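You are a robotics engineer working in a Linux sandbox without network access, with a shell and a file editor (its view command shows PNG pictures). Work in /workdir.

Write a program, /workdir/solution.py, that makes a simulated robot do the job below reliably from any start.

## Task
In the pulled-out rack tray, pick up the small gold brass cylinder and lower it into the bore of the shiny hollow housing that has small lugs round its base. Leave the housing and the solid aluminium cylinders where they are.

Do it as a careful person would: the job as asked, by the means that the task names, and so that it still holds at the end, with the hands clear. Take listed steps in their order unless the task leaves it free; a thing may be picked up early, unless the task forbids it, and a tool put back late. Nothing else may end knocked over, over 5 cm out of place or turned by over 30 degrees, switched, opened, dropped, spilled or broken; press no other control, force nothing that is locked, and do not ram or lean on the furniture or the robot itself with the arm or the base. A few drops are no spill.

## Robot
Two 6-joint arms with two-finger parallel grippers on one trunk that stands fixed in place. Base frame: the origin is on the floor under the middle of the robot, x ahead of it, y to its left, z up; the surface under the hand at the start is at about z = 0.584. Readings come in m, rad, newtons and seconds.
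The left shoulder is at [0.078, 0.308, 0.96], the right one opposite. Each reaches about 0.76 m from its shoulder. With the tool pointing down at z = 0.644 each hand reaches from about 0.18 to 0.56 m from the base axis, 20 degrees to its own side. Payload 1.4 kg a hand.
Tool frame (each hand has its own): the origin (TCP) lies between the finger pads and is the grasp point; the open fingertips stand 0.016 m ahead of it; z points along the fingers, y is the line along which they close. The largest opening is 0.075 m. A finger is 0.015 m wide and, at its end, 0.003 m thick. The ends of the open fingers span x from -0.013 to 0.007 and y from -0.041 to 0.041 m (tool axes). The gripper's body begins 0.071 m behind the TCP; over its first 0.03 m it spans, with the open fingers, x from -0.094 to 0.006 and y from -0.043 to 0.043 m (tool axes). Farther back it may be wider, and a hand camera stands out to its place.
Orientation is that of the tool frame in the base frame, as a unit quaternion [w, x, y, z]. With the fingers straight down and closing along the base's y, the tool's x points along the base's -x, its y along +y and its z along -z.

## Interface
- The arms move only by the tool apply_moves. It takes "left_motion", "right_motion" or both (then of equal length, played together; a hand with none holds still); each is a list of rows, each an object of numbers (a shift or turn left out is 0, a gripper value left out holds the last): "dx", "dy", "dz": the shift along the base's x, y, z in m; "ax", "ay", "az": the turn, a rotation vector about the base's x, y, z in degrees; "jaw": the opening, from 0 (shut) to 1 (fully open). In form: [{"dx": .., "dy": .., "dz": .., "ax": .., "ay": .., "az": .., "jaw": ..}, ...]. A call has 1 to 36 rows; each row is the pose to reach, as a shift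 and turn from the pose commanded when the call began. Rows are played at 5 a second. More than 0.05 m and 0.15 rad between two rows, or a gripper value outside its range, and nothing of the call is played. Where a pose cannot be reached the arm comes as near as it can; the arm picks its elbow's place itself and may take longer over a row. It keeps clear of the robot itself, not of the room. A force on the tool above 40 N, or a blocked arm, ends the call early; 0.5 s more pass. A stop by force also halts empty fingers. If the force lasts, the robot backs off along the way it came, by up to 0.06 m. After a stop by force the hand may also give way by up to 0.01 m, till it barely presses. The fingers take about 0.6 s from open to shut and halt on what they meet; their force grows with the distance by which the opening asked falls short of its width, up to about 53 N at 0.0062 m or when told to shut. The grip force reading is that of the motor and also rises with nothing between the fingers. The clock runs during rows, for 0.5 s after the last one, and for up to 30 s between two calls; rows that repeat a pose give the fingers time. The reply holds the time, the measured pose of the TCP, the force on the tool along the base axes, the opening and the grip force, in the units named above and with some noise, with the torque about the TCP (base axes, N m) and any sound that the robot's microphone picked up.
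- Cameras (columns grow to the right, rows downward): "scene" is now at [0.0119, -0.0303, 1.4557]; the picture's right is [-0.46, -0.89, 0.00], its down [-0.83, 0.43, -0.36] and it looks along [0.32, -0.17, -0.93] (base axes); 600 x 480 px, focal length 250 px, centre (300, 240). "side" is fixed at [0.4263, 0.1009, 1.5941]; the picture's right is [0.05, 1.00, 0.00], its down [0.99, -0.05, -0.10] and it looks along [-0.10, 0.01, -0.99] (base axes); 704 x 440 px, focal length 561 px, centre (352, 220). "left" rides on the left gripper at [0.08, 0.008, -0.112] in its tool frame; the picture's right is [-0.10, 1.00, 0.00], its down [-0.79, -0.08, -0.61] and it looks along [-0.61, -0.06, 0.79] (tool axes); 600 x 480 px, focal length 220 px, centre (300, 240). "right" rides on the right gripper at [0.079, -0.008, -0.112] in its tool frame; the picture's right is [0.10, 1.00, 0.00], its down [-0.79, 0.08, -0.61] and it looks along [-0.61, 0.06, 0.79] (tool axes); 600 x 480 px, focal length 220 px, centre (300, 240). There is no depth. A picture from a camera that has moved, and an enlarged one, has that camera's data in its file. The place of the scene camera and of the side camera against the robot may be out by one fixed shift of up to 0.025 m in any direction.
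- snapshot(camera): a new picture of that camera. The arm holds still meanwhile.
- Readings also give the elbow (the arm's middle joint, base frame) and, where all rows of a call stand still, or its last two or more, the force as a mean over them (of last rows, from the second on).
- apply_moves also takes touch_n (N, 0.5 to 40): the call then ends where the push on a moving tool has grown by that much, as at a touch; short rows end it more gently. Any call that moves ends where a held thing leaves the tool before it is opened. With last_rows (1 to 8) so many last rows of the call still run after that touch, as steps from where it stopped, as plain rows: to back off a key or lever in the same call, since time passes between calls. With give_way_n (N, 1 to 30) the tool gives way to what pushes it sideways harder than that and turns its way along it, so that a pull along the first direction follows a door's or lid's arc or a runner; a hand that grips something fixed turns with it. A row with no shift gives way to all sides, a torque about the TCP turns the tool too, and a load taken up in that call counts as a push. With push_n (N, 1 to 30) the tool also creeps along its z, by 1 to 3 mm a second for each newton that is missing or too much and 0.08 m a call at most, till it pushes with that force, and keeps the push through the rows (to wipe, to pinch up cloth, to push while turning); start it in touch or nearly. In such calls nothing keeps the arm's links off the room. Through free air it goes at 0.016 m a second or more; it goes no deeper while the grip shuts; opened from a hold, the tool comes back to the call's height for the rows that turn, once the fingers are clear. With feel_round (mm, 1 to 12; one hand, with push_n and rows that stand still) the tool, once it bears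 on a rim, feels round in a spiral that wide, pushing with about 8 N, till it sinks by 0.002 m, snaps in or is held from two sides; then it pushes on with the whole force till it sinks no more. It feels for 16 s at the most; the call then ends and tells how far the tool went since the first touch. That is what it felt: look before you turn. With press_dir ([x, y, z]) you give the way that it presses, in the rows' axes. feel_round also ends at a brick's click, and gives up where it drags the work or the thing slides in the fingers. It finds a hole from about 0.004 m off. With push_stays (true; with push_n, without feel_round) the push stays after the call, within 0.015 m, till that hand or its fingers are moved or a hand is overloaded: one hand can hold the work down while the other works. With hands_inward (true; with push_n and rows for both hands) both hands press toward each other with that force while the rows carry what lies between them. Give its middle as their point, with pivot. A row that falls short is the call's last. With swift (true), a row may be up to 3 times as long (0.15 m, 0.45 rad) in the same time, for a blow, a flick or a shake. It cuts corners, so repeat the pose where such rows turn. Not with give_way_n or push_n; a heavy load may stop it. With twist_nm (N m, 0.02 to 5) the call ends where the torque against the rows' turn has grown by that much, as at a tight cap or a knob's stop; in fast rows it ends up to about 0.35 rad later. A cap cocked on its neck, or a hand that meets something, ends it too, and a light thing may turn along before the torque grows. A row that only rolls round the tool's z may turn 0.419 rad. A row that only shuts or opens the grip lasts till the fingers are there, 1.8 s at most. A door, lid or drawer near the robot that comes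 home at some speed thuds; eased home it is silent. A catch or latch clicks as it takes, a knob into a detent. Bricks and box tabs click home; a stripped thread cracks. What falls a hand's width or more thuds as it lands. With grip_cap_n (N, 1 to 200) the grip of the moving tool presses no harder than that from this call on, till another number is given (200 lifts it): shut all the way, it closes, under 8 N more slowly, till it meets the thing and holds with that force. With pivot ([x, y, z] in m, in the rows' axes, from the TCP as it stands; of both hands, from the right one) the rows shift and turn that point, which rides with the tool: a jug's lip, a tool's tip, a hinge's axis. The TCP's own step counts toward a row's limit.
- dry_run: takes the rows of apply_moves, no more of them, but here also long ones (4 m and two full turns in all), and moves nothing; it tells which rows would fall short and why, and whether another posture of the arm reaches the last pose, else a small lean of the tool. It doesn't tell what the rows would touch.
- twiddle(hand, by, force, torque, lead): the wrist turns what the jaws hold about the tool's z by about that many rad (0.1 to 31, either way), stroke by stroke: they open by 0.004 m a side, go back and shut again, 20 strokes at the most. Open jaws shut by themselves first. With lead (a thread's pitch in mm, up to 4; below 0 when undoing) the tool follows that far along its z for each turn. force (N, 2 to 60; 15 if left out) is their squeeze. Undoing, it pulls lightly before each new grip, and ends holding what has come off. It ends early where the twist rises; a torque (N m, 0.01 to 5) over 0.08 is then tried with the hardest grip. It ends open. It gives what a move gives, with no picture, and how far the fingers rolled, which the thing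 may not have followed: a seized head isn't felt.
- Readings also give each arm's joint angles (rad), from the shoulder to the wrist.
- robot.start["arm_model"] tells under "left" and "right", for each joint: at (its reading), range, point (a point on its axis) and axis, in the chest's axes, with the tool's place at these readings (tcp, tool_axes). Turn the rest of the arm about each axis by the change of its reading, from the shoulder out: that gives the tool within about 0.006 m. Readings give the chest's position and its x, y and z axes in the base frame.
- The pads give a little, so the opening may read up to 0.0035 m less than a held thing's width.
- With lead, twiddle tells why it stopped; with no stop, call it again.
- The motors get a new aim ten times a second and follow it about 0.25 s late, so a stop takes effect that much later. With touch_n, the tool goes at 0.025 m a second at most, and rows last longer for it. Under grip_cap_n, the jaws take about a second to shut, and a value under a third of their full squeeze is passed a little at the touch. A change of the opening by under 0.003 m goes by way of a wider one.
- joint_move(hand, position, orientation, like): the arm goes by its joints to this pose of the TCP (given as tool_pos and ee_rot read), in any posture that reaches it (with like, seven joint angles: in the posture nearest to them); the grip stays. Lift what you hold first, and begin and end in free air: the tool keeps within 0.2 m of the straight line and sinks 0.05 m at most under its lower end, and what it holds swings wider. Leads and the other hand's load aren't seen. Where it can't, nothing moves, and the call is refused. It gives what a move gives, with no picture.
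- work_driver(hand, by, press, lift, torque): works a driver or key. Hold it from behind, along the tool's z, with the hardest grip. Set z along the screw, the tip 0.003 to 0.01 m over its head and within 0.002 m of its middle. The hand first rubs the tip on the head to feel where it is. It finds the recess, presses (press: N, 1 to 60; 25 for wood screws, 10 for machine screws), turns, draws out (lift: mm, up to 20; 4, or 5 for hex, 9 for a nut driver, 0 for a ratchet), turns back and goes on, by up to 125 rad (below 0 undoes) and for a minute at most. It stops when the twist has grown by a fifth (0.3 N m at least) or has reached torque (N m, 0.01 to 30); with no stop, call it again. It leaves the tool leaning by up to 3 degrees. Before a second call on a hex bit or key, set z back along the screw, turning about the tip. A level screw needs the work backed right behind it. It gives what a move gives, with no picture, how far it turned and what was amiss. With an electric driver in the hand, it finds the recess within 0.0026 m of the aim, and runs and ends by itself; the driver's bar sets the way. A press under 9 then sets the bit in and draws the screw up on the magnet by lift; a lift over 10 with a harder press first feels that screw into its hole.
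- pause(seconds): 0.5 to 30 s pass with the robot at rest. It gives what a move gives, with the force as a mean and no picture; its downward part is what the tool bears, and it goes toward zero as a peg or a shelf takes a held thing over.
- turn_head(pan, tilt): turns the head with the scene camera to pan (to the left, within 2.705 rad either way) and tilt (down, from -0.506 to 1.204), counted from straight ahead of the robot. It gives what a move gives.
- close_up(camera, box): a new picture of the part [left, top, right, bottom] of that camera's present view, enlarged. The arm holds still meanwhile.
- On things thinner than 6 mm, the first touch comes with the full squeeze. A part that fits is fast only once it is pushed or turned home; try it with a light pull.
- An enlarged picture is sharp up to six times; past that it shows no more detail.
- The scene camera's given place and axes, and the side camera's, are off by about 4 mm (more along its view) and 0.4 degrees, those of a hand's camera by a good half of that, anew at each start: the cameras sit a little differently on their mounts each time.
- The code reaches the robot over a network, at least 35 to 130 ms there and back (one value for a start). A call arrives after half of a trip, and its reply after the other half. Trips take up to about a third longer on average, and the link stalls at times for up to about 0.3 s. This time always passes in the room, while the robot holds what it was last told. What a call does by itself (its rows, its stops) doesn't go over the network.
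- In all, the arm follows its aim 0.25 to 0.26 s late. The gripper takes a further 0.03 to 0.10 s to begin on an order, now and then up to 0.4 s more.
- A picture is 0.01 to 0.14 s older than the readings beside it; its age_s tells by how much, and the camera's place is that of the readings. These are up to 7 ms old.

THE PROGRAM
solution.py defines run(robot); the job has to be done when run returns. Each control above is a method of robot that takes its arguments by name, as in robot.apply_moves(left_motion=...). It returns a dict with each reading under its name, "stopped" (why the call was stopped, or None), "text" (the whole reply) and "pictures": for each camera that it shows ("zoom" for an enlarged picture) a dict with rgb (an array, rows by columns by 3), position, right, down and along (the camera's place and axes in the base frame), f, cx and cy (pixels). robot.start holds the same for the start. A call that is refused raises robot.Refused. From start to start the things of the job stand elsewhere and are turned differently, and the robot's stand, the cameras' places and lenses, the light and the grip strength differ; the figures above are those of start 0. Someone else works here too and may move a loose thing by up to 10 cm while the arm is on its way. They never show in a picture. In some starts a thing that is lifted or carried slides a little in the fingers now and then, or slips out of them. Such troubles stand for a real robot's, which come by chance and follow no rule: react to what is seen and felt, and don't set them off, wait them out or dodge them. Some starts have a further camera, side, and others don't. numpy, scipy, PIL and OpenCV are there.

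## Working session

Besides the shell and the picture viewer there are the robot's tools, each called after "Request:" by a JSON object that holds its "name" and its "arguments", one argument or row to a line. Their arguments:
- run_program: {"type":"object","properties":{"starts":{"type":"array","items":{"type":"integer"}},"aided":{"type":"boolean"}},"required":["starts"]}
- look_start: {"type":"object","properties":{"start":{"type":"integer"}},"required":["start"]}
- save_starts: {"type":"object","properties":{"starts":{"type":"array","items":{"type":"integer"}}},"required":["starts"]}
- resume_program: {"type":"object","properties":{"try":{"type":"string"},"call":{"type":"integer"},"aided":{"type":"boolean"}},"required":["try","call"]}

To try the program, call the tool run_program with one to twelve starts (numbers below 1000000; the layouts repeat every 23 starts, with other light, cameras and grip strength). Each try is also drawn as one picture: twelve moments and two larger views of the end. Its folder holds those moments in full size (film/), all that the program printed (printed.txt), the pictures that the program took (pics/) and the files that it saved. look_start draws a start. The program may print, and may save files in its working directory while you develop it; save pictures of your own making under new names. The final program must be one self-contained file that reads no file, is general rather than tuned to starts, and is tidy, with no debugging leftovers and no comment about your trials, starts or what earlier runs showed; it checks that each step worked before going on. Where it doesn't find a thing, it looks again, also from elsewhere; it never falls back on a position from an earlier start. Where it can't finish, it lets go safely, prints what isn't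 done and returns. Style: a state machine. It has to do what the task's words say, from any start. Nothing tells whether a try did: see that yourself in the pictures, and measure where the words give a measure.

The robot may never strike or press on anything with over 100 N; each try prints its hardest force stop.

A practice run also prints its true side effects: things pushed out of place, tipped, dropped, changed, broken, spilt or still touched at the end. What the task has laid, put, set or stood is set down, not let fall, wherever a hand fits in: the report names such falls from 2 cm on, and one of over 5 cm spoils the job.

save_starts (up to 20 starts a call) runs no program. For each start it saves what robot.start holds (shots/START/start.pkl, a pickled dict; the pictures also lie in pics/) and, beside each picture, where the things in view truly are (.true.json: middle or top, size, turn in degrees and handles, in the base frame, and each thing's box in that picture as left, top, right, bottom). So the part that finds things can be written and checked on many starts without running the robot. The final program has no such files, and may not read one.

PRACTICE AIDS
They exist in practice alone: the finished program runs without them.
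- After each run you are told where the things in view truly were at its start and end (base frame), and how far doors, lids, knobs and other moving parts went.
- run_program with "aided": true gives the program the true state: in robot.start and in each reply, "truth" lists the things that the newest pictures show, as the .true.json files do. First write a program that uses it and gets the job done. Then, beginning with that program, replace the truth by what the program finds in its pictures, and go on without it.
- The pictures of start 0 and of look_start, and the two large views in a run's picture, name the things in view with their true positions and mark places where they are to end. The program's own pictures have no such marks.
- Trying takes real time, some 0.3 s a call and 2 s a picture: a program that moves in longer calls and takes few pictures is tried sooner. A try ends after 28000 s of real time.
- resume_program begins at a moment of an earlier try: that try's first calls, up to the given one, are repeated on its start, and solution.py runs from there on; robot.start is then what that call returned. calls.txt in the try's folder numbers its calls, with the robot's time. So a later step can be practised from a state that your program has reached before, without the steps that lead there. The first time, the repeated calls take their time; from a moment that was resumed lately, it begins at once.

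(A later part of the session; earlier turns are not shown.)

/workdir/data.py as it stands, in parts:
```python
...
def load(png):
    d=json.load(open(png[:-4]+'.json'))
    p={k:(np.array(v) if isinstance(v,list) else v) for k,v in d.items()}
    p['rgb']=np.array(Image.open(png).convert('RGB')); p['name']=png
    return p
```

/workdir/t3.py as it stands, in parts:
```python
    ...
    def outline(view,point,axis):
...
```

View /workdir/v/m.png

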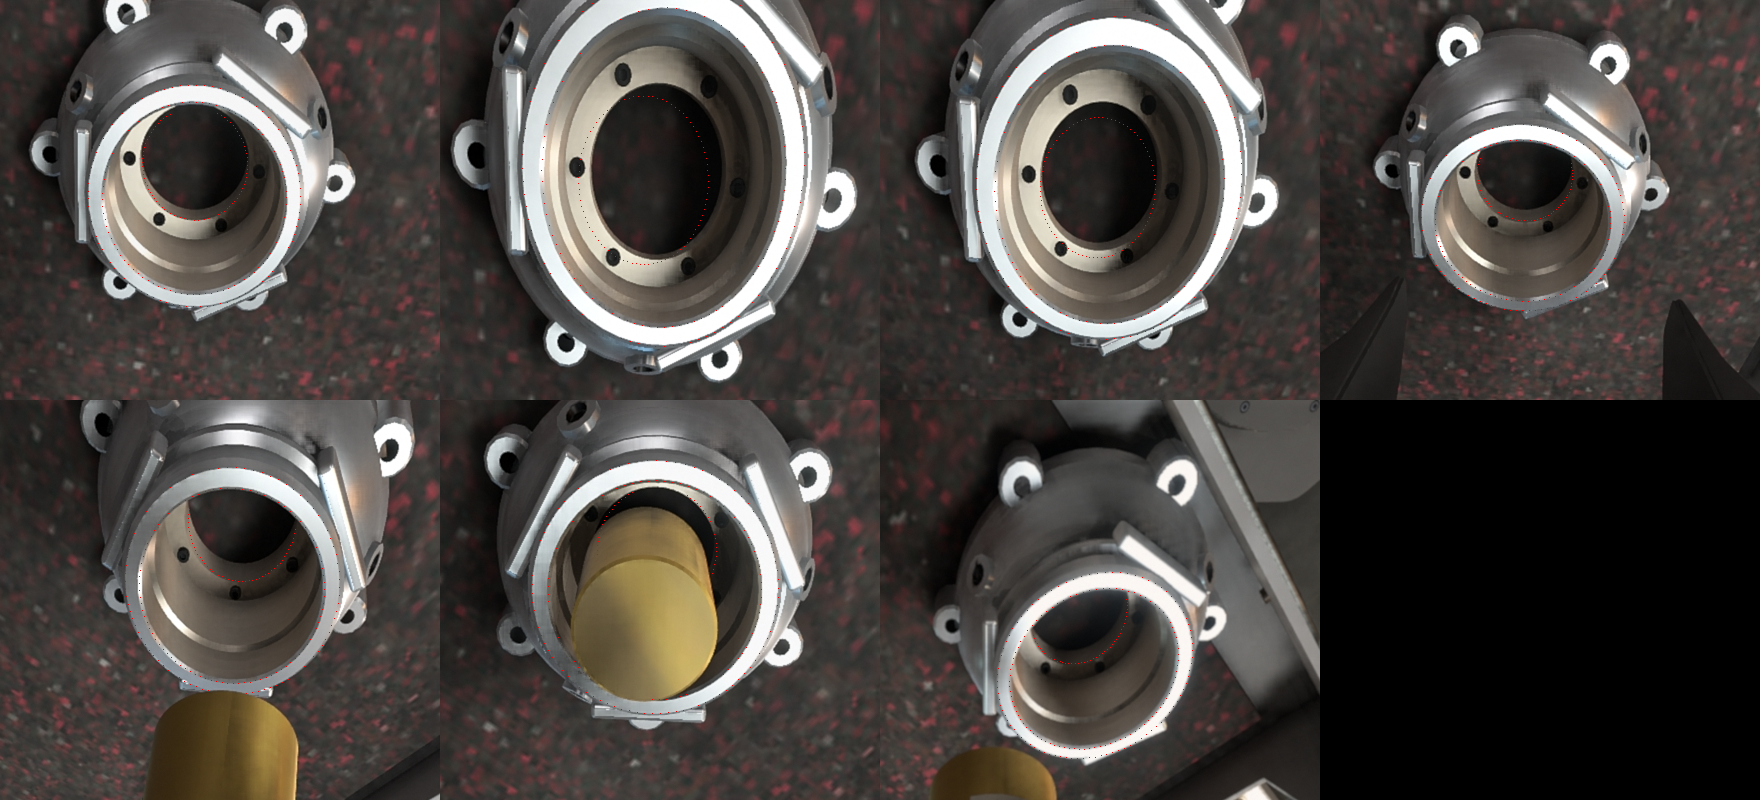

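```bash
cd /workdir; cat > main.py <<'EOF'
"""Picks up the brass billet and lowers it into the bore of the lugged housing.

The arm's readings are off by some degrees and it sags under the billet, so every
fine move is worked out from close pictures of the right hand's camera: a model of
the billet or of the housing is fitted to the edges, which gives its place and its
axis against the hand. The axis of a standing thing also tells which way is up.
"""
import math
from collections import Counter
from dataclasses import dataclass

import cv2
import numpy as np
from scipy.optimize import least_squares
from scipy.spatial.transform import Rotation

UP = np.array([0.0, 0.0, 1.0])

# The work (m).
MAT_Z = 0.584
BILLET_R, BILLET_H, BILLET_CHAMFER = 0.020, 0.055, 0.001
HOUSING_R, HOUSING_H, SEAT_DEPTH = 0.059, 0.056, 0.044
RIM_OUTER, RIM_INNER, SEAT_INNER = 0.0340, 0.0295, 0.019
RIM_Z = MAT_Z + HOUSING_H
SEARCH_MIDDLE, SEARCH_HALF = np.array([0.45, -0.2, RIM_Z]), 0.36

# The robot (m); TIP is the middle of the fingertips in the tool frame.
SHOULDER = np.array([0.06, -0.30, 0.0])
TIP = np.array([-0.002, 0.0, 0.016])
FULL_OPENING = 0.075
LEFT_PARKING = np.array([0.30, 0.32, 0.97])
LOOKOUTS = [((0.40, -0.17, 0.88), 10, 0), ((0.36, -0.17, 0.88), 30, -20), ((0.46, -0.17, 0.90), 0, 15),
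            ((0.36, -0.30, 0.90), 0, -10), ((0.40, -0.05, 0.86), 30, 0)]

# The way the job is done (m, N).
GRIP_DEPTH = 0.014
HOVER = 0.07
CARRY_GAP = 0.030
RELEASE_OPENING = 0.045
TOUCH_FORCE = 8


# ---------------------------------------------------------------- geometry

def unit(v):
    return v / np.linalg.norm(v, axis=-1, keepdims=True)


def across(v, axis=UP):
    """The part of v that is square to the axis."""
    return v - (v @ axis) * axis


def angle_between(a, b):
    return math.degrees(math.acos(np.clip(a @ b, -1.0, 1.0)))


def turn_about(axis, degrees):
    return Rotation.from_rotvec(np.asarray(axis, float) * math.radians(degrees)).as_matrix()


def turn_onto(a, b):
    """The shortest rotation that takes direction a to direction b."""
    normal = np.cross(a, b)
    return turn_about(normal / max(np.linalg.norm(normal), 1e-12), angle_between(a, b))


def frame_of(axis):
    """A right-handed frame whose z is this axis."""
    x = unit(np.cross(axis, np.eye(3)[np.argmin(np.abs(axis))]))
    return np.column_stack([x, np.cross(axis, x), axis])


def circle(radius, z, count):
    a = np.linspace(0, 2 * math.pi, count, endpoint=False)
    return np.column_stack([radius * np.cos(a), radius * np.sin(a), np.full(count, z)])


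def bearing(v):
    return math.degrees(math.atan2(v[1], v[0]))


def attitude(heading, lean):
    """The tool pointing down, its fingertips swung out by lean toward the heading (degrees)."""
    return turn_about(UP, heading) @ turn_about([0, 1, 0], -lean) @ np.diag([-1.0, 1.0, -1.0])


def at_z(point, z):
    return np.array([point[0], point[1], z])


@dataclass
class Sighting:
    """The billet's middle or the middle of the housing's rim, with its axis."""
    point: np.ndarray
    axis: np.ndarray
    support: float = 0.0

    def along(self, distance):
        return self.point + distance * self.axis


# ---------------------------------------------------------------- pictures

class View:
    """A picture with its camera."""

    def __init__(self, camera, picture):
        self.camera = camera
        self.eye = np.asarray(picture["position"], float)
        self.axes = np.array([picture[k] for k in ("right", "down", "along")], float)
        self.f = picture["f"]
        self.centre = np.array([picture["cx"], picture["cy"]]) - 0.5
        rgb = cv2.GaussianBlur(np.asarray(picture["rgb"], np.float32), (0, 0), 0.8)
        self.size = np.array(rgb.shape[1::-1])
        red, green, blue = cv2.split(rgb)
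        self.yellow = np.minimum(red, green) - blue
        self.gold = self.yellow / (green + 12)
        self.gold -= max(float(np.percentile(self.gold, 35)), 0.0)
        self.grey = rgb.mean(axis=2)
        self.light = np.log(self.grey + 20)

    def depth(self, points):
        return (points - self.eye) @ self.axes[2]

    def scale(self, point):
        """Pixels to the metre at that point."""
        return self.f / max(self.depth(point), 0.02)

    def project(self, points):
        local = (points - self.eye) @ self.axes.T
        return self.centre + self.f * local[..., :2] / np.maximum(local[..., 2:], 1e-3)

    def at_height(self, pixel, z):
        ray = np.append((pixel - self.centre) / self.f, 1.0) @ self.axes
        return self.eye + ray * (z - self.eye[2]) / min(ray[2], -1e-3)

    def shows(self, pixels):
        return np.all((pixels >= 2) & (pixels <= self.size - 3), axis=-1)


def sample(image, pixels):
    pixels = pixels.astype(np.float32)
    return cv2.remap(image, pixels[..., 0], pixels[..., 1], cv2.INTER_LINEAR, borderMode=cv2.BORDER_REPLICATE)


def strongest_edge(image, pixels, normals, reach, band):
    """Along each normal, the offset and the size of the image's steepest fall."""
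    steps = np.arange(-math.ceil(reach) - 2, math.ceil(reach) + 2.01, 0.5)
    sideways = normals[:, None, ::-1] * [band, -band]
    lines = pixels[:, None] + steps[None, :, None] * normals[:, None]
    profile = np.mean([sample(image, lines + k * sideways) for k in (-1, -0.5, 0, 0.5, 1)], axis=0)
    fall, steps = profile[:, :-6] - profile[:, 6:], steps[3:-3]
    best = np.argmax((fall * np.exp(-0.5 * (steps / reach) ** 2))[:, 1:-1], axis=1) + 1
    before, peak, after = (fall[np.arange(len(pixels)), best + k] for k in (-1, 0, 1))
    shift = np.clip(0.5 * (before - after) / np.minimum(before - 2 * peak + after, -1e-6), -1, 1)
    return steps[best] + 0.5 * shift, peak


def fit_edges(view, guess, outline, stages, axis_sigma):
    """Shifts and tilts a round body till its outline lies on the picture's edges.

    Each stage names an image, the contrast of a clear edge in it and how far to search (m).
    The result's support is the share of the outline that ends on an edge.
    """
    body = guess
    for image, contrast, reach in stages:
        scale, frame = view.scale(body.point), frame_of(body.axis)
        points, normals = outline(body)
        if len(points) < 30:
            return Sighting(body.point, body.axis)
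        pixels = view.project(points)
        offset, strength = strongest_edge(image, pixels, normals, max(reach * scale, 1.5), 0.0008 * scale)
        weight = view.shows(pixels) * np.clip(strength / contrast - 0.3, 0, 1)
        targets = pixels + offset[:, None] * normals
        noise = max(0.25 * reach * scale, 0.6)

        def turn(x):
            return Rotation.from_rotvec(frame[:, :2] @ x[3:]).as_matrix()

        def misses(x):
            moved = body.point + x[:3] + (points - body.point) @ turn(x).T
            return np.sum((view.project(moved) - targets) * normals, axis=1)

        def residuals(x):
            miss = misses(x) / noise
            tilt = (turn(x) @ body.axis - guess.axis) / math.radians(axis_sigma)
            return np.concatenate([0.4 * weight * np.sign(miss) * np.sqrt(np.log1p(miss ** 2)), tilt, x[:3] / 0.03])

        x = least_squares(residuals, np.zeros(5), x_scale=[1e-3] * 3 + [0.02] * 2, max_nfev=15).x
        on_edge = (weight > 0.2) & (np.abs(misses(x)) < max(0.0005 * scale, 1.0))
        body = Sighting(body.point + x[:3], turn(x) @ body.axis, float(on_edge.mean()))
    return body


def hidden_in_bore(view, points, housing):
    """Which of these points inside the housing its wall hides."""
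    height, eye_height = (points - housing.point) @ housing.axis, (view.eye - housing.point) @ housing.axis
    at_rim = points + (view.eye - points) * (height / (height - eye_height))[:, None]
    return (height < 0) & (np.linalg.norm(at_rim - housing.point, axis=1) > RIM_INNER - 0.002)


# ---------------------------------------------------------------- the billet in a picture

BILLET_EDGES = np.vstack([circle(BILLET_R - inset, end * (BILLET_H / 2 - BILLET_CHAMFER + inset), 72)
                          for end in (-1, 1) for inset in (0, BILLET_CHAMFER)])


def billet_points(billet):
    return billet.point + BILLET_EDGES @ frame_of(billet.axis).T


def billet_outline(view, billet, housing=None, count=140):
    """Points on the billet's silhouette, with their outward normals in the picture."""
    points = billet_points(billet)
    pixels = view.project(points)
    hull = cv2.convexHull(pixels.astype(np.float32), returnPoints=False).ravel()
    hull = np.append(hull, hull[0])
    sides = np.diff(pixels[hull], axis=0)
    way = np.append(0, np.cumsum(np.linalg.norm(sides, axis=1)))
    stops = (np.arange(count) + 0.5) / count * way[-1]
    points = np.column_stack([np.interp(stops, way, points[hull, k]) for k in range(3)])
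    normals = unit(sides[np.searchsorted(way, stops) - 1][:, ::-1] * [1, -1])
    normals *= np.sign(np.sum(normals * (view.project(points) - pixels.mean(axis=0)), axis=1))[:, None]
    seen = np.ones(count, bool) if housing is None else ~hidden_in_bore(view, points, housing)
    return points[seen], normals[seen]


def gold_patches(view):
    """The pixels of each gold patch, largest first."""
    mask = cv2.morphologyEx((view.gold > 0.19).astype(np.uint8), cv2.MORPH_OPEN, np.ones((3, 3), np.uint8))
    mask = cv2.morphologyEx(mask, cv2.MORPH_CLOSE, np.ones((5, 5), np.uint8))
    _, labels, stats, _ = cv2.connectedComponentsWithStats(mask)
    areas = stats[1:, cv2.CC_STAT_AREA]
    patches = (labels == k + 1 for k in np.argsort(-areas)[:12] if areas[k] >= 25)
    return [np.argwhere(patch)[:, ::-1] for patch in patches if np.percentile(view.gold[patch], 90) > 0.28]


def fit_patch(view, patch, guess, axis_sigma):
    """A rough pose of the billet, from how far its patch extends in each direction."""
    ways = circle(1, 0, 36)[:, :2].T
    extent = (patch @ ways).max(axis=0)
    frame, noise = frame_of(guess.axis), max(0.001 * view.scale(guess.point), 1.0)

    def pose(x):
        return guess.point + x[:3], Rotation.from_rotvec(frame[:, :2] @ x[3:]).as_matrix() @ frame

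    def residuals(x):
        middle, turned = pose(x)
        miss = (view.project(middle + BILLET_EDGES[::3] @ turned.T) @ ways).max(axis=0) - extent
        return np.concatenate([miss / noise, x[3:] / math.radians(axis_sigma), x[:3] / 0.04])

    x = least_squares(residuals, np.zeros(5), x_scale=[1e-3] * 3 + [0.02] * 2, loss="soft_l1", max_nfev=30).x
    middle, turned = pose(x)
    return Sighting(middle, turned[:, 2])


def fit_billet(view, guess, axis_sigma, housing=None):
    stages = [(view.gold, 0.1, reach) for reach in (0.005, 0.003, 0.0015)]
    stages += [(view.yellow, 8, reach) for reach in (0.001, 0.0006, 0.0006)]
    return fit_edges(view, guess, lambda body: billet_outline(view, body, housing), stages, axis_sigma)


def loose_billet(view, near):
    """The best fit of a standing or a lying billet to the gold at that place."""
    middle, reach = view.project(near), 0.045 * view.scale(near)
    patches = [p for p in gold_patches(view) if np.linalg.norm(p.mean(axis=0) - middle) < reach]
    if not patches:
        return None
    patch = np.vstack([p for p in patches if len(p) > 0.1 * len(patches[0])])
    fits = []
    for axis in [UP] + list(circle(1, 0, 8)[:4]):
        rough = fit_patch(view, patch, Sighting(near, axis), 6 if axis is UP else 25)
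        fits.append(fit_billet(view, rough, 8))
        if fits[-1].support > 0.85:
            break
    best = max(fits, key=lambda fit: fit.support)
    return Sighting(best.point, best.axis * math.copysign(1, best.axis[2]), best.support)


# ---------------------------------------------------------------- the housing in a picture

def ring_candidates(view, middle, axis, half, step):
    """Places on a plane where a bright ring of the rim's size lies, best first."""
    ticks = np.arange(-half - 0.04, half + 0.04, step)
    frame = turn_onto(UP, axis)
    points = middle + ticks[:, None, None] * frame[:, 0] + ticks[None, :, None] * frame[:, 1]
    pixels = view.project(points)
    blur = np.clip(0.4 * step * view.scale(middle), 0.1, 3.0)
    flat = cv2.GaussianBlur(sample(cv2.GaussianBlur(view.light, (0, 0), blur), pixels), (0, 0), 0.8)
    slope = np.array(np.gradient(flat))
    slope *= (view.shows(pixels) & (view.depth(points) > 0.03)) / np.maximum(np.hypot(*slope), 0.03)

    ticks = np.arange(-round(0.04 / step), round(0.04 / step) + 1) * step
    out = np.array(np.meshgrid(ticks, ticks, indexing="ij"))
    radius = np.hypot(*out) + 1e-9

    def rising_outward(edge):
        band = np.exp(-0.5 * ((radius - edge) / (0.6 * step)) ** 2)
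        kernels = out / radius * band / band.sum()
        return sum(cv2.filter2D(slope[k], -1, kernels[k], borderType=cv2.BORDER_CONSTANT) for k in (0, 1))

    score = np.max([np.sqrt(np.maximum(rising_outward(RIM_INNER * size), 0)
                            * np.maximum(-rising_outward(RIM_OUTER * size), 0))
                    for size in (0.94, 0.97, 1.0, 1.03, 1.06)], axis=0)
    peaks = np.argwhere((score == cv2.dilate(score, np.ones((25, 25)))) & (score > 0.3))
    return sorted((Sighting(points[i, j], axis, float(score[i, j])) for i, j in peaks), key=lambda s: -s.support)


def housing_outline(view, housing, covered, with_seat):
    """Points on the rim's two edges and the seat's opening, with normals toward the darker side."""
    frame = frame_of(housing.axis)
    rings = [(RIM_OUTER, 0, 1), (RIM_INNER, 0, -1)] + [(SEAT_INNER, -SEAT_DEPTH, -1)] * with_seat
    all_points, all_normals = [], []
    for radius, z, side in rings:
        points = housing.point + circle(radius, z, 90 if z == 0 else 50) @ frame.T
        pixels = view.project(points)
        normals = unit((np.roll(pixels, -1, axis=0) - np.roll(pixels, 1, axis=0))[:, ::-1] * [1, -1])
        normals *= side * np.sign(np.sum(normals * (pixels - pixels.mean(axis=0)), axis=1))[:, None]
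        seen = sample(covered, pixels[None])[0] == 0
        if z < 0:
            seen &= ~hidden_in_bore(view, points, housing)
        all_points.append(points[seen])
        all_normals.append(normals[seen])
    return np.vstack(all_points), np.vstack(all_normals)


def fit_housing(view, guess, axis_sigma):
    covered = np.zeros(view.grey.shape, np.uint8)
    for patch in gold_patches(view)[:1]:
        cv2.fillConvexPoly(covered, cv2.convexHull(patch.astype(np.int32)), 1)
    covered = cv2.dilate(covered, np.ones((9, 9), np.uint8))
    rim = fit_edges(view, guess, lambda body: housing_outline(view, body, covered, False),
                    [(view.light, 0.1, reach) for reach in (0.002, 0.0015)], min(axis_sigma, 4))
    stages = [(view.light, 0.1, reach) for reach in (0.003, 0.0015, 0.001)] + [(view.grey, 10, 0.0007)] * 2
    return fit_edges(view, Sighting(rim.point, guess.axis), lambda body: housing_outline(view, body, covered, True),
                     stages, axis_sigma)


class Eyes:
    """Takes pictures and finds the two things in them."""

    def __init__(self, robot):
        self.robot = robot

    def look(self, camera="right"):
        return View(camera, self.robot.snapshot(camera=camera)["pictures"][camera])

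    def close_up(self, view, points):
        """An enlarged picture round these points."""
        pixels = np.clip(view.project(points), 0, view.size)
        low, high = pixels.min(axis=0), pixels.max(axis=0)
        half = view.size / 2 * np.clip(np.max(1.3 * (high - low) / view.size), 1 / 6, 0.95)
        middle = np.clip((low + high) / 2, half, view.size - half)
        box = [int(v) for v in np.concatenate([middle - half, middle + half])]
        return View(view.camera, self.robot.close_up(camera=view.camera, box=box)["pictures"]["zoom"])

    def find_billet(self, view):
        """The billet anywhere on the tray, or None."""
        for patch in gold_patches(view):
            near = view.at_height(patch.mean(axis=0), MAT_Z + BILLET_H / 2)
            size = math.sqrt(len(patch)) / view.scale(near)
            if np.max(np.abs(near - SEARCH_MIDDLE)) > SEARCH_HALF or not 0.02 < size < 0.15:
                continue
            ball = near + 0.04 * np.vstack([np.eye(3), -np.eye(3)])
            billet = loose_billet(self.close_up(view, ball), near)
            if billet and billet.support > 0.6 and -0.04 < billet.point[2] - MAT_Z < 0.13:
                return billet
        return None

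    def find_housing(self, view, middle=SEARCH_MIDDLE, axis=UP, half=SEARCH_HALF, axis_sigma=6):
        """The housing within that distance of a place at the rim's height, or None."""
        for ring in ring_candidates(view, middle, axis, half, 0.0015 if half > 0.2 else 0.0012)[:2]:
            near = self.close_up(view, ring.point + circle(RIM_OUTER + 0.004, 0, 12))
            sharper = ring_candidates(near, ring.point, axis, 0.008, 0.001)
            housing = fit_housing(near, sharper[0] if sharper else ring, axis_sigma)
            if housing.support > 0.5 and abs(housing.point[2] - middle[2]) < 0.05:
                return housing
        return None

    def follow_billet(self, view, expected, housing=None):
        """The billet close to where it is expected, in the fingers or in the bore, or None."""
        near = self.close_up(view, billet_points(expected))
        billet = fit_billet(near, expected, 3, housing)
        for drop in (0.008, 0.016):
            if billet.support < 0.6:
                lower = fit_billet(near, Sighting(expected.along(-drop), expected.axis), 6, housing)
                billet = max(billet, lower, key=lambda fit: fit.support)
        return billet if billet.support > 0.5 else None


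# ---------------------------------------------------------------- the arms

class Hand:
    """Moves one hand by its fingertips.

    Each move is a step from the measured pose, so whatever the command already
    allows for sag and friction is carried along.
    """

    def __init__(self, robot, side):
        self.robot, self.side = robot, side
        self.read(robot.start)

    def read(self, reply):
        w, x, y, z = reply[f"{self.side}_ee_rot"]
        self.rotation = Rotation.from_quat([x, y, z, w]).as_matrix()
        self.position = np.array(reply[f"{self.side}_tool_pos"])
        self.tip = self.position + self.rotation @ TIP
        self.opening = reply[f"{self.side}_grip_width"]
        self.stopped = reply["stopped"]

    def step_to(self, tip, rotation):
        turn = Rotation.from_matrix(rotation @ self.rotation.T).as_rotvec(degrees=True)
        return np.concatenate([tip - rotation @ TIP - self.position, turn])

    def rows(self, steps, **jaw):
        rows = [dict(zip(("dx", "dy", "dz", "ax", "ay", "az"), map(float, step)), **jaw) for step in steps]
        return {f"{self.side}_motion": rows}

    def reaches(self, poses):
        reply = self.robot.dry_run(**self.rows([self.step_to(*pose) for pose in poses]))
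        return "fall short" not in reply["text"]

    def move(self, tip, rotation=None, pace=0.025, **options):
        """Goes straight there, by about pace a row, easing in and out."""
        step = self.step_to(tip, self.rotation if rotation is None else rotation)
        length, angle = np.linalg.norm(step[:3]), np.linalg.norm(step[3:])
        count = int(np.clip(math.ceil(max(length / pace, angle / 5)), 1, 35))
        shares = np.linspace(0, 1, count + 1)[1:]
        if "touch_n" not in options:
            shares = np.append(shares - 0.06 * np.sin(2 * math.pi * shares), 1.0)
        self.read(self.robot.apply_moves(**self.rows(np.outer(shares, step)), **options))

    def settle(self, tip, rotation=None, within=0.003, **options):
        """Goes there, and corrects what the soft joints leave over."""
        rotation = self.rotation if rotation is None else rotation
        self.move(tip, rotation, **options)
        miss = np.linalg.norm(tip - self.tip)
        if not self.stopped and within < miss < 0.03:
            self.move(tip, rotation, **options)

    def set_opening(self, opening):
        self.read(self.robot.apply_moves(**self.rows(np.zeros((4, 6)), jaw=opening / FULL_OPENING)))

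    def holds_billet(self):
        return abs(self.opening - 2 * BILLET_R + 0.002) < 0.005


def against_sag(tip, rotation, share=1.0):
    """The pose to command so that the hand is at this one once it bears the billet."""
    out = across(tip - SHOULDER)
    reach = share * np.linalg.norm(out)
    raised = turn_about(np.cross(unit(out), UP), 8 * reach) @ rotation
    return tip + reach * (0.035 * unit(out) + 0.055 * UP), raised


def above_billet(grip, heading, lean):
    """Where the hand hovers with the billet in full view."""
    back = turn_about(UP, heading)[:, 0] * 0.6 * HOVER * math.tan(math.radians(max(lean - 15, 0)))
    return grip + HOVER * UP - back


CARRY_Z = RIM_Z + CARRY_GAP + BILLET_H - GRIP_DEPTH
SEATED_Z = RIM_Z - SEAT_DEPTH + BILLET_H - GRIP_DEPTH


# ---------------------------------------------------------------- the job

class Job:
    """A state machine: each state checks its own result and returns the next state."""

    MOST_VISITS = 12

    def __init__(self, robot):
        self.robot = robot
        self.eyes = Eyes(robot)
        self.hand = Hand(robot, "right")
        self.billet = self.housing = self.held = None
        self.heading = self.lean = None
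        self.done, self.trouble = False, ""

    def run(self):
        state, visits = self.make_room, Counter()
        while state:
            visits[state.__name__] += 1
            if visits[state.__name__] > self.MOST_VISITS:
                state = self.fail(f"the step '{state.__name__}' failed again and again")
            print(state.__name__)
            state = state()
        print("Done: the brass cylinder stands in the housing's bore." if self.done else
              f"Not done: the brass cylinder is not in the housing's bore, because {self.trouble}.")

    def fail(self, trouble):
        self.trouble = trouble
        return self.give_up

    # -- helpers

    def rise(self, z=CARRY_Z):
        if self.hand.tip[2] < z - 0.005:
            self.hand.move(at_z(self.hand.tip, z), pace=0.015)

    def levelled(self, point, up):
        """A point seen by the hand's camera, rid of the tilt in the hand's readings."""
        return self.hand.tip + turn_onto(up, UP) @ (point - self.hand.tip)

    def views(self):
        """Ever new views of the tray."""
        yield self.eyes.look("right")
        self.robot.turn_head(pan=math.radians(bearing(SEARCH_MIDDLE)), tilt=1.2)
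        yield self.eyes.look("scene")
        for tip, heading, lean in LOOKOUTS:
            self.rise()
            self.hand.move(np.array(tip), attitude(heading, lean))
            yield self.eyes.look("right")
            yield self.eyes.look("scene")

    def held_billet(self):
        """Where the billet should be, if it sits in the fingers as last seen."""
        return Sighting(self.hand.position + self.hand.rotation @ self.held.point, self.hand.rotation @ self.held.axis)

    def note_held(self, billet):
        self.held = Sighting((billet.point - self.hand.position) @ self.hand.rotation, billet.axis @ self.hand.rotation)

    def heading_over_housing(self, lean, way_there):
        """A heading with which the hand can work at the housing, with room to spare."""
        rim = self.housing.point
        inward = np.array([-0.015, 0.0, 0.0])
        for turn in (0, 20, -20, 40, 60, -40, 80):
            heading = bearing(rim - SHOULDER) + turn
            rotation = attitude(heading, lean)
            poses = [against_sag(at_z(rim, CARRY_Z + 0.02), rotation, 1.3),
                     (at_z(rim, CARRY_Z + 0.02) + inward, attitude(heading, lean + 4)),
                     (at_z(rim, SEATED_Z - 0.01) + inward, attitude(heading, lean + 4))]
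            if self.hand.reaches(way_there + poses):
                return heading
        return None

    def see_both(self):
        """The held billet and the housing below it, from one look."""
        view = self.eyes.look()
        expected = self.held_billet()
        rim = self.hand.tip + turn_onto(UP, self.housing.axis) @ (self.housing.point - self.hand.tip)
        housing = self.eyes.find_housing(view, rim, self.housing.axis, 0.14, 3)
        if housing is None:
            return None, None
        self.housing = Sighting(self.levelled(housing.point, housing.axis), housing.axis)
        inside = np.linalg.norm(across(expected.point - housing.point, housing.axis)) < RIM_INNER - 0.01
        billet = self.eyes.follow_billet(view, expected, housing if inside else None)
        if billet:
            self.note_held(billet)
        return billet or expected, housing

    def line_up(self, billet, housing, height):
        """The hand's pose that has the billet on the bore's axis, its foot that high over the rim."""
        turn = turn_onto(billet.axis, housing.axis) if angle_between(billet.axis, housing.axis) > 1.5 else np.eye(3)
        tip = housing.along(height) + turn @ (self.hand.tip - billet.along(-BILLET_H / 2))
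        return self.levelled(tip, housing.axis), turn @ self.hand.rotation

    # -- states

    def make_room(self):
        left = Hand(self.robot, "left")
        if left.tip[1] < LEFT_PARKING[1] - 0.05:
            left.settle(LEFT_PARKING, attitude(0, 0), within=0.02, pace=0.03)
            if left.tip[1] < LEFT_PARKING[1] - 0.1:
                return self.make_room
        return self.survey

    def survey(self):
        self.rise()
        self.hand.set_opening(FULL_OPENING)
        self.billet = self.housing = self.held = None
        for view in self.views():
            self.billet = self.billet or self.eyes.find_billet(view)
            self.housing = self.housing or self.eyes.find_housing(view)
            if self.billet and self.housing:
                self.housing = Sighting(at_z(self.housing.point, RIM_Z), UP)
                return self.plan
        return self.fail("the housing was not found" if self.billet else "it was not found")

    def plan(self):
        """Chooses one lean of the hand that serves at the billet and at the housing."""
        grip = at_z(self.billet.point, MAT_Z + BILLET_H - GRIP_DEPTH)
        out = unit(across(grip - SHOULDER))
        for lean in (12, 20, 27, 34, 4, 41):
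            for turn in (0, 20, -20, 45, 70):
                heading = bearing(out) + turn
                rotation = attitude(heading, lean)
                poses = [(above_billet(grip, heading, lean), rotation), (grip - 0.015 * out, rotation),
                         (grip + 0.02 * out, rotation), against_sag(at_z(grip, CARRY_Z) + 0.01 * out, rotation)]
                if self.hand.reaches(poses):
                    if self.heading_over_housing(lean, poses) is None:
                        break
                    self.heading, self.lean = heading, lean
                    self.rise()
                    self.hand.settle(*poses[0], within=0.01)
                    return self.approach
        return self.fail("the arm cannot reach both things")

    def approach(self):
        """Brings the open fingers down round the billet's top, looking before each step."""
        for _ in range(7):
            billet = self.eyes.find_billet(self.eyes.look())
            if billet is None:
                return self.survey
            if angle_between(billet.axis, UP) > 15:
                return self.fail("it has fallen over")
            grip = self.levelled(billet.along(BILLET_H / 2 - GRIP_DEPTH), billet.axis)
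            shifted = np.linalg.norm(across(grip - self.billet.point)) > 0.03
            self.billet = Sighting(self.levelled(billet.point, billet.axis), UP)
            if shifted:
                self.rise()
                return self.plan
            rotation = attitude(self.heading, self.lean)
            rotation = turn_onto(rotation[:, 1], unit(across(rotation[:, 1], billet.axis))) @ rotation
            sideways, height = np.linalg.norm(across(self.hand.tip - grip)), self.hand.tip[2] - grip[2]
            if sideways < 0.003 and abs(height) < 0.002:
                self.note_held(billet)
                return self.grip
            if height > 0.04 or sideways > 0.008:
                self.rise(grip[2] + GRIP_DEPTH + 0.012)
                self.hand.settle(grip + (GRIP_DEPTH + 0.015) * UP, rotation, pace=0.012)
            else:
                self.hand.settle(grip, rotation, within=0.0015, pace=0.006, touch_n=12)
        return self.survey

    def grip(self):
        self.hand.set_opening(0)
        if self.hand.holds_billet():
            return self.lift
        self.hand.set_opening(FULL_OPENING)
        return self.survey

    def lift(self):
        top, rotation = at_z(self.hand.tip, CARRY_Z), self.hand.rotation
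        self.hand.move(*against_sag(self.hand.tip + 0.01 * UP, rotation), pace=0.008)
        if self.hand.holds_billet():
            self.hand.settle(top, rotation, within=0.006, pace=0.015)
        if not self.hand.holds_billet():
            return self.survey
        billet = self.eyes.follow_billet(self.eyes.look(), self.held_billet())
        if billet:
            self.note_held(billet)
        return self.carry

    def carry(self):
        self.rise()
        heading = self.heading_over_housing(self.lean, [])
        if heading is None:
            return self.fail("the arm cannot reach the housing")
        self.hand.settle(at_z(self.housing.point, CARRY_Z + 0.01), attitude(heading, self.lean), within=0.01, pace=0.02)
        return self.align if self.hand.holds_billet() else self.survey

    def align(self):
        """Brings the billet's foot just over the middle of the bore, its axis along the bore's."""
        for _ in range(7):
            if not self.hand.holds_billet():
                return self.survey
            aimed = self.housing.point
            billet, housing = self.see_both()
            if housing is None:
                return self.seek_housing
            if np.linalg.norm(across(self.housing.point - aimed)) > 0.035:
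                return self.carry
            offset = billet.along(-BILLET_H / 2) - housing.point
            sideways, height = np.linalg.norm(across(offset, housing.axis)), offset @ housing.axis
            if sideways < 0.002 and height < 0.018 and angle_between(billet.axis, housing.axis) < 2.5:
                return self.insert
            self.hand.settle(*self.line_up(billet, housing, 0.012), within=0.0015, pace=0.008)
        return self.carry

    def seek_housing(self):
        self.rise()
        for view in self.views():
            if not self.hand.holds_billet():
                return self.survey
            housing = self.eyes.find_housing(view)
            if housing:
                self.housing = Sighting(at_z(housing.point, RIM_Z), UP)
                return self.carry
        return self.fail("the housing was not found again")

    def insert(self):
        """Lowers the billet by feel, and believes a touch only if the picture shows it seated."""
        self.hand.move(self.hand.tip - 0.026 * UP, pace=0.004, touch_n=TOUCH_FORCE)
        for _ in range(6):
            if not self.hand.holds_billet():
                return self.verify
            touched = self.hand.stopped
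            billet, housing = self.see_both()
            if housing is None:
                break
            offset = billet.along(-BILLET_H / 2) - housing.point
            sideways, depth = np.linalg.norm(across(offset, housing.axis)), -offset @ housing.axis
            if touched and depth > SEAT_DEPTH - 0.005:
                return self.release
            if sideways > 0.009:
                break
            if sideways > 0.002:
                self.hand.move(*self.line_up(billet, housing, -depth + (0.005 if touched else -0.002)), pace=0.004)
            else:
                self.hand.move(self.hand.tip - (SEAT_DEPTH - depth + 0.02) * UP, pace=0.003, touch_n=TOUCH_FORCE)
        self.rise()
        return self.align

    def release(self):
        self.hand.set_opening(RELEASE_OPENING)
        self.hand.move(self.hand.tip + 0.03 * UP, pace=0.006)
        return self.verify

    def verify(self):
        """Looks from above whether the billet stands on its seat."""
        self.hand.set_opening(FULL_OPENING)
        self.rise()
        view = self.eyes.look()
        housing = self.eyes.find_housing(view, self.housing.point, self.housing.axis, 0.14, 3)
        if housing:
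            seated = Sighting(housing.along(BILLET_H / 2 - SEAT_DEPTH), housing.axis)
            billet = self.eyes.follow_billet(view, seated, housing)
            if billet and abs((billet.point - seated.point) @ housing.axis) < 0.005:
                self.done = True
                return self.withdraw
        return self.survey

    def give_up(self):
        if self.hand.holds_billet():
            self.hand.move(at_z(self.hand.tip, MAT_Z + 0.02), pace=0.005, touch_n=TOUCH_FORCE)
            self.hand.set_opening(RELEASE_OPENING)
        return self.withdraw

    def withdraw(self):
        self.rise()
        tip, heading, lean = LOOKOUTS[0]
        self.hand.move(np.array(tip), attitude(heading, lean))
        return None


def run(robot):
    Job(robot).run()
EOF
cat > dev.py <<'EOF'


# ---- development log
def _f(v, k=1e3): return np.round(np.asarray(v) * k, 1).tolist()
def _s(s): return None if s is None else f"p{_f(s.point)} ax{_f(s.axis[:2], 57.3)} sup {s.support:.2f}"
def _wrap(cls, name):
    f = getattr(cls, name)
    def g(self, view, *a, **k):
        r = f(self, view, *a, **k); print(f"    {name} {view.camera} {_s(r)}"); return r
    setattr(cls, name, g)
for _n in ("find_billet", "find_housing", "follow_billet"): _wrap(Eyes, _n)
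class _Robot:
    def __init__(s, r): s.r = r; s.start = r.start; s.Refused = r.Refused; s.n = 0
    def __getattr__(s, name):
        def g(**k):
            s.n += 1
            r = getattr(s.r, name)(**k)
            if name == 'apply_moves' and 'right_motion' in k:
                row = k['right_motion'][-1]
                extra = r['text'].split('head pan')[1].split('\n')[1:]
                print(f"  #{s.n} t{r['t']} d{_f([row[x] for x in ('dx','dy','dz')])} a{_f([row[x] for x in ('ax','ay','az')],1)} {'T' if 'touch_n' in k else ''} -> {_f(r['right_tool_pos'])} w{r['right_grip_width']} F{r['right_force']} {' | '.join(extra)[:150]}")
            if name == 'snapshot' and 'truth' in r:
                print('    truth', [(t['centre'], t.get('tilt')) for t in r['truth'] if 'brass' in t['name'] or 'housing' in t['name']])
            return r
        return g
_see = Job.see_both
def _see_both(self):
    b, h = _see(self)
    if h: print('    foot-rim', _f(turn_onto(h.axis, UP) @ (b.along(-BILLET_H / 2) - h.point)), 'angle %.1f' % angle_between(b.axis, h.axis), 'held', _f(self.held.point), _f(self.held.axis, 1e2))
    return b, h
Job.see_both = _see_both
def run(robot):
    Job(_Robot(robot)).run()
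EOF
cat main.py dev.py > solution.py
```

```text
(no output)
```

Request:
{"name": "run_program", "arguments": {
  "starts": [0],
  "aided": true
}}

```text
start 0: the program ran to its end; ended at 91 s after 114 calls; force stops 0; side effects: none; picture: runs/008_start0/film.png
truly, at the start (base frame, m): 40 x 55 mm brass billet middle [0.553, -0.042, 0.611], turned 65.0 degrees; machined housing middle [0.376, -0.139, 0.612], turned 155.0 degrees; plywood offcut middle [0.409, -0.618, 0.977], turned 180.0 degrees; 89 x 160 mm aluminium billet middle [0.504, -0.59, 0.841], turned -160.0 degrees
truly, at the end (base frame, m): 40 x 55 mm brass billet middle [0.375, -0.141, 0.624], turned 64.0 degrees; machined housing middle [0.376, -0.139, 0.612], turned 155.0 degrees; plywood offcut middle [0.409, -0.618, 0.977], turned 180.0 degrees
truly, parts that move: upper middle rack drawer slides from 0 (shut) to 527 (open) mm: 527 at the start, 527 to 527 on the way, 527 at the end
2], 0)]
    find_housing right p[370.6, -143.4, 633.2] ax[5.5, -1.1] sup 0.64
    follow_billet right p[376.0, -143.8, 671.7] ax[4.6, -2.0] sup 0.79
    foot-rim [2.1, 0.7, 11.3] angle 1.3 held [3.1, -1.0, 27.5] [-51.1, -0.2, -86.0]
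  #93 t70.1 d[-2.1, -0.7, 0.7] a[0.0, 0.0, 0.0]  -> [367.7, -149.5, 697.5] w0.0397 F[-0.5, 0.9, -4.2] 
  #94 t71.2 d[-2.2, -0.6, 0.7] a[-0.1, 0.1, -0.0]  -> [365.8, -150.1, 697.0] w0.0397 F[1.6, 0.9, -6.9] 
    truth [([0.375, -0.14, 0.679], 1), ([0.376, -0.139, 0.612], 0)]
    find_housing right p[370.1, -143.3, 633.3] ax[5.5, -1.1] sup 0.65
    follow_billet right p[373.9, -144.5, 671.2] ax[4.7, -2.1] sup 0.79
    foot-rim [0.5, 0.1, 10.6] angle 1.3 held [3.3, -0.9, 27.4] [-51.2, -0.1, -85.9]
insert
  #98 t74.6 d[0.0, 0.0, -26.0] a[0.0, 0.0, 0.0] T -> [364.4, -150.3, 674.1] w0.0397 F[-0.7, -0.6, -0.1] 
    truth [([0.375, -0.14, 0.656], 1), ([0.376, -0.139, 0.612], 0)]
    find_housing right p[370.7, -143.9, 632.7] ax[2.8, -0.8] sup 0.52
    follow_billet right p[373.9, -144.9, 648.4] ax[4.4, -2.3] sup 0.76
    foot-rim [1.6, -0.0, -11.7] angle 2.2 held [2.4, -1.7, 27.7] [-51.0, -0.4, -86.0]
  #102 t79.3 d[0.0, 0.0, -52.3] a[0.0, 0.0, 0.0] T -> [364.1, -151.1, 641.4] w0.0397 F[0.4, -0.9, -1.1] stopped in row 14 (right hand): the force on the tool changed by as much as was asked; the commanded pose now lies on the row's line, as far along as 
    truth [([0.375, -0.141, 0.624], 0), ([0.376, -0.139, 0.612], 0)]
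    find_housing right p[369.9, -147.7, 632.7] ax[5.1, -1.2] sup 0.52
    follow_billet right p[373.1, -145.0, 614.9] ax[5.6, -1.5] sup 0.63
    foot-rim [4.5, 2.5, -45.0] angle 0.7 held [2.9, -0.9, 28.5] [-53.2, -0.4, -84.7]
release
  #107 t82.4 d[0.0, 0.0, 0.0] a[0.0, 0.0, 0.0]  -> [363.7, -149.9, 641.7] w0.0445 F[-0.6, -0.4, 1.3] 
  #108 t84.4 d[0.0, 0.0, 30.0] a[0.0, 0.0, 0.0]  -> [363.7, -150.1, 668.7] w0.0445 F[1.3, 0.5, -3.3] 
verify
  #109 t86.0 d[0.0, 0.0, 0.0] a[0.0, 0.0, 0.0]  -> [363.4, -150.7, 668.5] w0.0748 F[0.5, -0.3, -2.9] 
  #110 t87.6 d[0.0, 0.0, 55.7] a[0.0, 0.0, 0.0]  -> [365.4, -150.0, 725.0] w0.0748 F[2.6, 1.0, -4.1] 
    truth [([0.375, -0.141, 0.624], 0), ([0.376, -0.139, 0.612], 0)]
    find_housing right p[367.3, -144.1, 632.8] ax[5.9, -1.1] sup 0.81
    follow_billet right p[365.2, -144.9, 615.6] ax[5.5, -1.2] sup 0.99
withdraw
  #114 t91.2 d[32.6, -20.3, 171.0] a[-13.3, 25.3, -18.3]  -> [394.6, -169.2, 901.1] w0.0748 F[-4.7, -0.4, -1.2] 
Done: the brass cylinder stands in the housing's bore.
```

```bash
cd /workdir; cut -c1-220 runs/008_start0/printed.txt | head -60
```

```text
make_room
survey
  #1 t1.5 d[0.0, 0.0, 0.0] a[0.0, 0.0, 0.0]  -> [336.6, -257.3, 907.5] w0.0752 F[1.1, -0.9, -0.4] 
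    truth [([0.553, -0.042, 0.611], 0), ([0.376, -0.139, 0.612], 0)]
    find_billet right None
    find_housing right p[365.9, -148.2, 637.0] ax[3.9, -0.6] sup 0.83
    truth [([0.553, -0.042, 0.611], 0), ([0.376, -0.139, 0.612], 0)]
    find_billet scene p[549.3, -28.5, 587.8] ax[2.8, -0.7] sup 0.99
plan
  #20 t11.9 d[197.0, 220.0, -199.2] a[6.8, -26.9, 28.5]  -> [532.2, -38.5, 712.2] w0.0752 F[-4.0, -3.3, 2.3] 
approach
    truth [([0.553, -0.042, 0.611], 0), ([0.376, -0.139, 0.612], 0)]
    find_billet right p[544.0, -46.4, 604.6] ax[4.7, -0.8] sup 1.00
  #23 t14.2 d[11.9, -14.3, -51.0] a[2.5, 1.3, 0.1]  -> [544.8, -49.7, 661.4] w0.0752 F[-5.6, -2.3, 2.9] 
  #24 t15.3 d[-0.7, -3.1, -0.2] a[0.3, 0.1, -0.3]  -> [546.7, -52.6, 661.1] w0.0752 F[0.7, 0.2, 0.4] 
    truth [([0.553, -0.042, 0.611], 0), ([0.376, -0.139, 0.612], 0)]
    find_billet right p[549.6, -46.8, 605.2] ax[5.0, -1.1] sup 1.00
  #27 t17.7 d[-0.9, -0.1, -29.3] a[0.3, 0.5, -0.0] T -> [543.5, -54.3, 632.1] w0.0752 F[-1.5, 0.3, 0.6] 
  #28 t18.7 d[2.3, 1.6, -0.3] a[0.3, -0.0, -0.1] T -> [544.3, -52.5, 630.9] w0.0752 F[1.9, 1.0, -1.6] stopped in row 1 (right hand): the force on the tool changed by as much as was asked; the commanded pose now lies on t
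    truth [([0.553, -0.042, 0.611], 0), ([0.376, -0.139, 0.612], 0)]
    find_billet right p[552.1, -46.5, 605.2] ax[5.5, -0.8] sup 1.00
grip
  #31 t21.0 d[0.0, 0.0, 0.0] a[0.0, 0.0, 0.0]  -> [544.0, -52.0, 631.0] w0.0394 F[0.4, 0.4, 0.1] 
lift
  #32 t23.0 d[16.3, 8.4, 39.7] a[2.0, -3.9, 0.0]  -> [530.6, -58.9, 634.5] w0.0394 F[6.5, 2.3, -9.2] 
  #33 t25.2 d[13.4, 6.9, 89.8] a[1.0, -1.9, 0.0]  -> [544.4, -53.0, 717.6] w0.0394 F[0.5, 0.1, -8.6] 
  #34 t26.2 d[-0.4, 1.0, 6.7] a[0.4, -0.9, 0.1]  -> [547.7, -50.4, 728.7] w0.0394 F[-1.2, -1.0, -6.2] 
    truth [([0.556, -0.042, 0.708], 0), ([0.376, -0.139, 0.612], 0)]
    follow_billet right p[556.0, -45.1, 702.6] ax[4.8, -1.4] sup 0.84
carry
  #38 t29.9 d[-189.9, -101.8, 5.6] a[-3.2, -1.2, -2.7]  -> [359.7, -151.5, 753.3] w0.0394 F[4.3, 1.0, -8.1] 
  #39 t30.9 d[-1.9, -0.7, -19.0] a[-0.4, 0.8, -0.8]  -> [359.8, -150.0, 742.1] w0.0394 F[0.1, 0.1, -2.6] 
align
    truth [([0.37, -0.141, 0.724], 4), ([0.376, -0.139, 0.612], 0)]
    find_housing right p[365.8, -143.7, 634.0] ax[2.2, -1.1] sup 0.58
    follow_billet right p[369.3, -146.7, 716.2] ax[2.4, 1.3] sup 0.84
    foot-rim [0.3, -2.6, 54.9] angle 2.4 held [3.4, -1.1, 27.5] [-51.4, -0.4, -85.8]
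  #43 t34.1 d[-0.4, 0.4, -43.0] a[2.4, -0.1, -0.1]  -> [359.1, -148.9, 698.8] w0.0397 F[0.4, 1.7, -2.5] 
    truth [([0.37, -0.139, 0.681], 3), ([0.376, -0.139, 0.612], 0)]
    find_housing right None
seek_housing
  #47 t36.8 d[0.0, 0.0, 25.2] a[0.0, 0.0, 0.0]  -> [359.8, -148.9, 718.4] w0.0397 F[1.8, 1.4, -11.5] 
    truth [([0.37, -0.139, 0.7], 3), ([0.376, -0.139, 0.612], 0)]
    find_housing right None
    truth [([0.37, -0.139, 0.701], 3), ([0.376, -0.139, 0.612], 0)]
    find_housing scene p[365.4, -125.6, 629.4] ax[-0.5, 0.4] sup 0.55
carry
  #54 t43.0 d[0.0, 0.0, 5.6] a[0.0, 0.0, 0.0]  -> [360.0, -148.6, 723.9] w0.0397 F[1.9, 1.0, -8.4] 
  #56 t44.3 d[-2.5, 18.5, 10.4] a[-2.1, 1.0, 3.7]  -> [354.9, -133.8, 733.5] w0.0397 F[0.6, -0.1, -9.4] 
align
    truth [([0.365, -0.125, 0.715], 2), ([0.376, -0.139, 0.612], 0)]
    find_housing right p[364.9, -144.6, 633.8] ax[2.3, -0.8] sup 0.55
    follow_billet right p[363.6, -130.0, 707.5] ax[4.1, 1.4] sup 0.83
    foot-rim [-5.1, 14.5, 45.9] angle 2.8 held [3.2, -1.2, 27.4] [-51.4, -0.1, -85.8]
  #60 t47.6 d[3.5, -16.6, -34.4] a[2.2, -1.8, -0.1]  -> [359.8, -147.1, 706.8] w0.0397 F[-1.1, -0.5, -3.2] 
  #61 t48.8 d[-1.4, -3.3, -7.7] a[0.3, 0.3, 0.1]  -> [358.8, -149.7, 699.3] w0.0397 F[0.3, 0.6, -2.7] 
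    truth [([0.369, -0.139, 0.682], 3), ([0.376, -0.139, 0.612], 0)]
    find_housing right p[368.4, -145.2, 633.2] ax[5.3, 0.4] sup 0.50
    follow_billet right p[368.3, -144.5, 673.7] ax[2.2, -1.3] sup 0.81
    foot-rim [-2.3, 1.2, 12.9] angle 3.6 held [3.2, -1.0, 27.6] [-51.3, -0.2, -85.8]
```

```bash
cd /workdir; ls runs/008_start0/pics | grep zoom.png | tr '\n' ' '; cat > t4.py <<'EOF'
from main import *; from data import *; import sys
def draw(v,rgb,pts,col=(0,255,0),k=1):
    for u in v.project(pts): cv2.circle(rgb,(int(round((u[0]+.5)*k-.5)),int(round((u[1]+.5)*k-.5))),1 if k>1 else 0,col,-1)
    return rgb
if __name__=='__main__':
  out=[]
  for f in sys.argv[1:]:
    p=load(f); v=View('right',p)
    s=ring_candidates(v,np.array([0.37,-0.143,0.634]),unit(np.array([0.08,-0.02,1])),0.02,0.001)[0]
    h=fit_housing(v,s,3); print(f,h)
    im=cv2.resize(p['rgb'],None,fx=1.5,fy=1.5,interpolation=cv2.INTER_CUBIC)
    out.append(draw(v,im,housing_outline(v,h,np.zeros((480,600),'u1'),True)[0],(255,0,0),1.5))
  cv2.imwrite('v/m.png',np.vstack([np.hstack(out[:2]),np.hstack(out[2:])])[...,::-1])
EOF

```

```text
003_zoom.png 004_zoom.png 008_zoom.png 024_zoom.png 028_zoom.png 033_zoom.png 040_zoom.png 046_zoom.png 047_zoom.png 050_zoom.png 051_zoom.png 055_zoom.png 056_zoom.png 060_zoom.png 065_zoom.png 066_zoom.png 071_zoom.png 072_zoom.png 076_zoom.png 077_zoom.png 080_zoom.png 081_zoom.png 085_zoom.png 086_zoom.png 089_zoom.png 090_zoom.png 093_zoom.png 097_zoom.png 098_zoom.png 103_zoom.png 104_zoom.png 108_zoom.png 109_zoom.png 113_zoom.png 114_zoom.png 117_zoom.png 119_zoom.png 120_zoom.png 127_zoom.png 128_zoom.png 
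```

```bash
cd /workdir; python3 t4.py runs/008_start0/pics/{046,050,113,119}_zoom.png
```

```text
runs/008_start0/pics/046_zoom.png Sighting(point=array([ 0.36840223, -0.14309597,  0.63228577]), axis=array([ 0.08178813, -0.02945799,  0.9962143 ]), support=0.7323232323232324)
runs/008_start0/pics/050_zoom.png Sighting(point=array([ 0.37235322, -0.14433088,  0.63058442]), axis=array([ 0.07591565, -0.03189992,  0.99660384]), support=0.6397058823529411)
runs/008_start0/pics/113_zoom.png Sighting(point=array([ 0.37071118, -0.1438432 ,  0.63272086]), axis=array([ 0.04821417, -0.01448524,  0.99873198]), support=0.515625)
runs/008_start0/pics/119_zoom.png Sighting(point=array([ 0.36988287, -0.14774809,  0.63270343]), axis=array([ 0.08981983, -0.02065822,  0.99574376]), support=0.5130434782608696)
```

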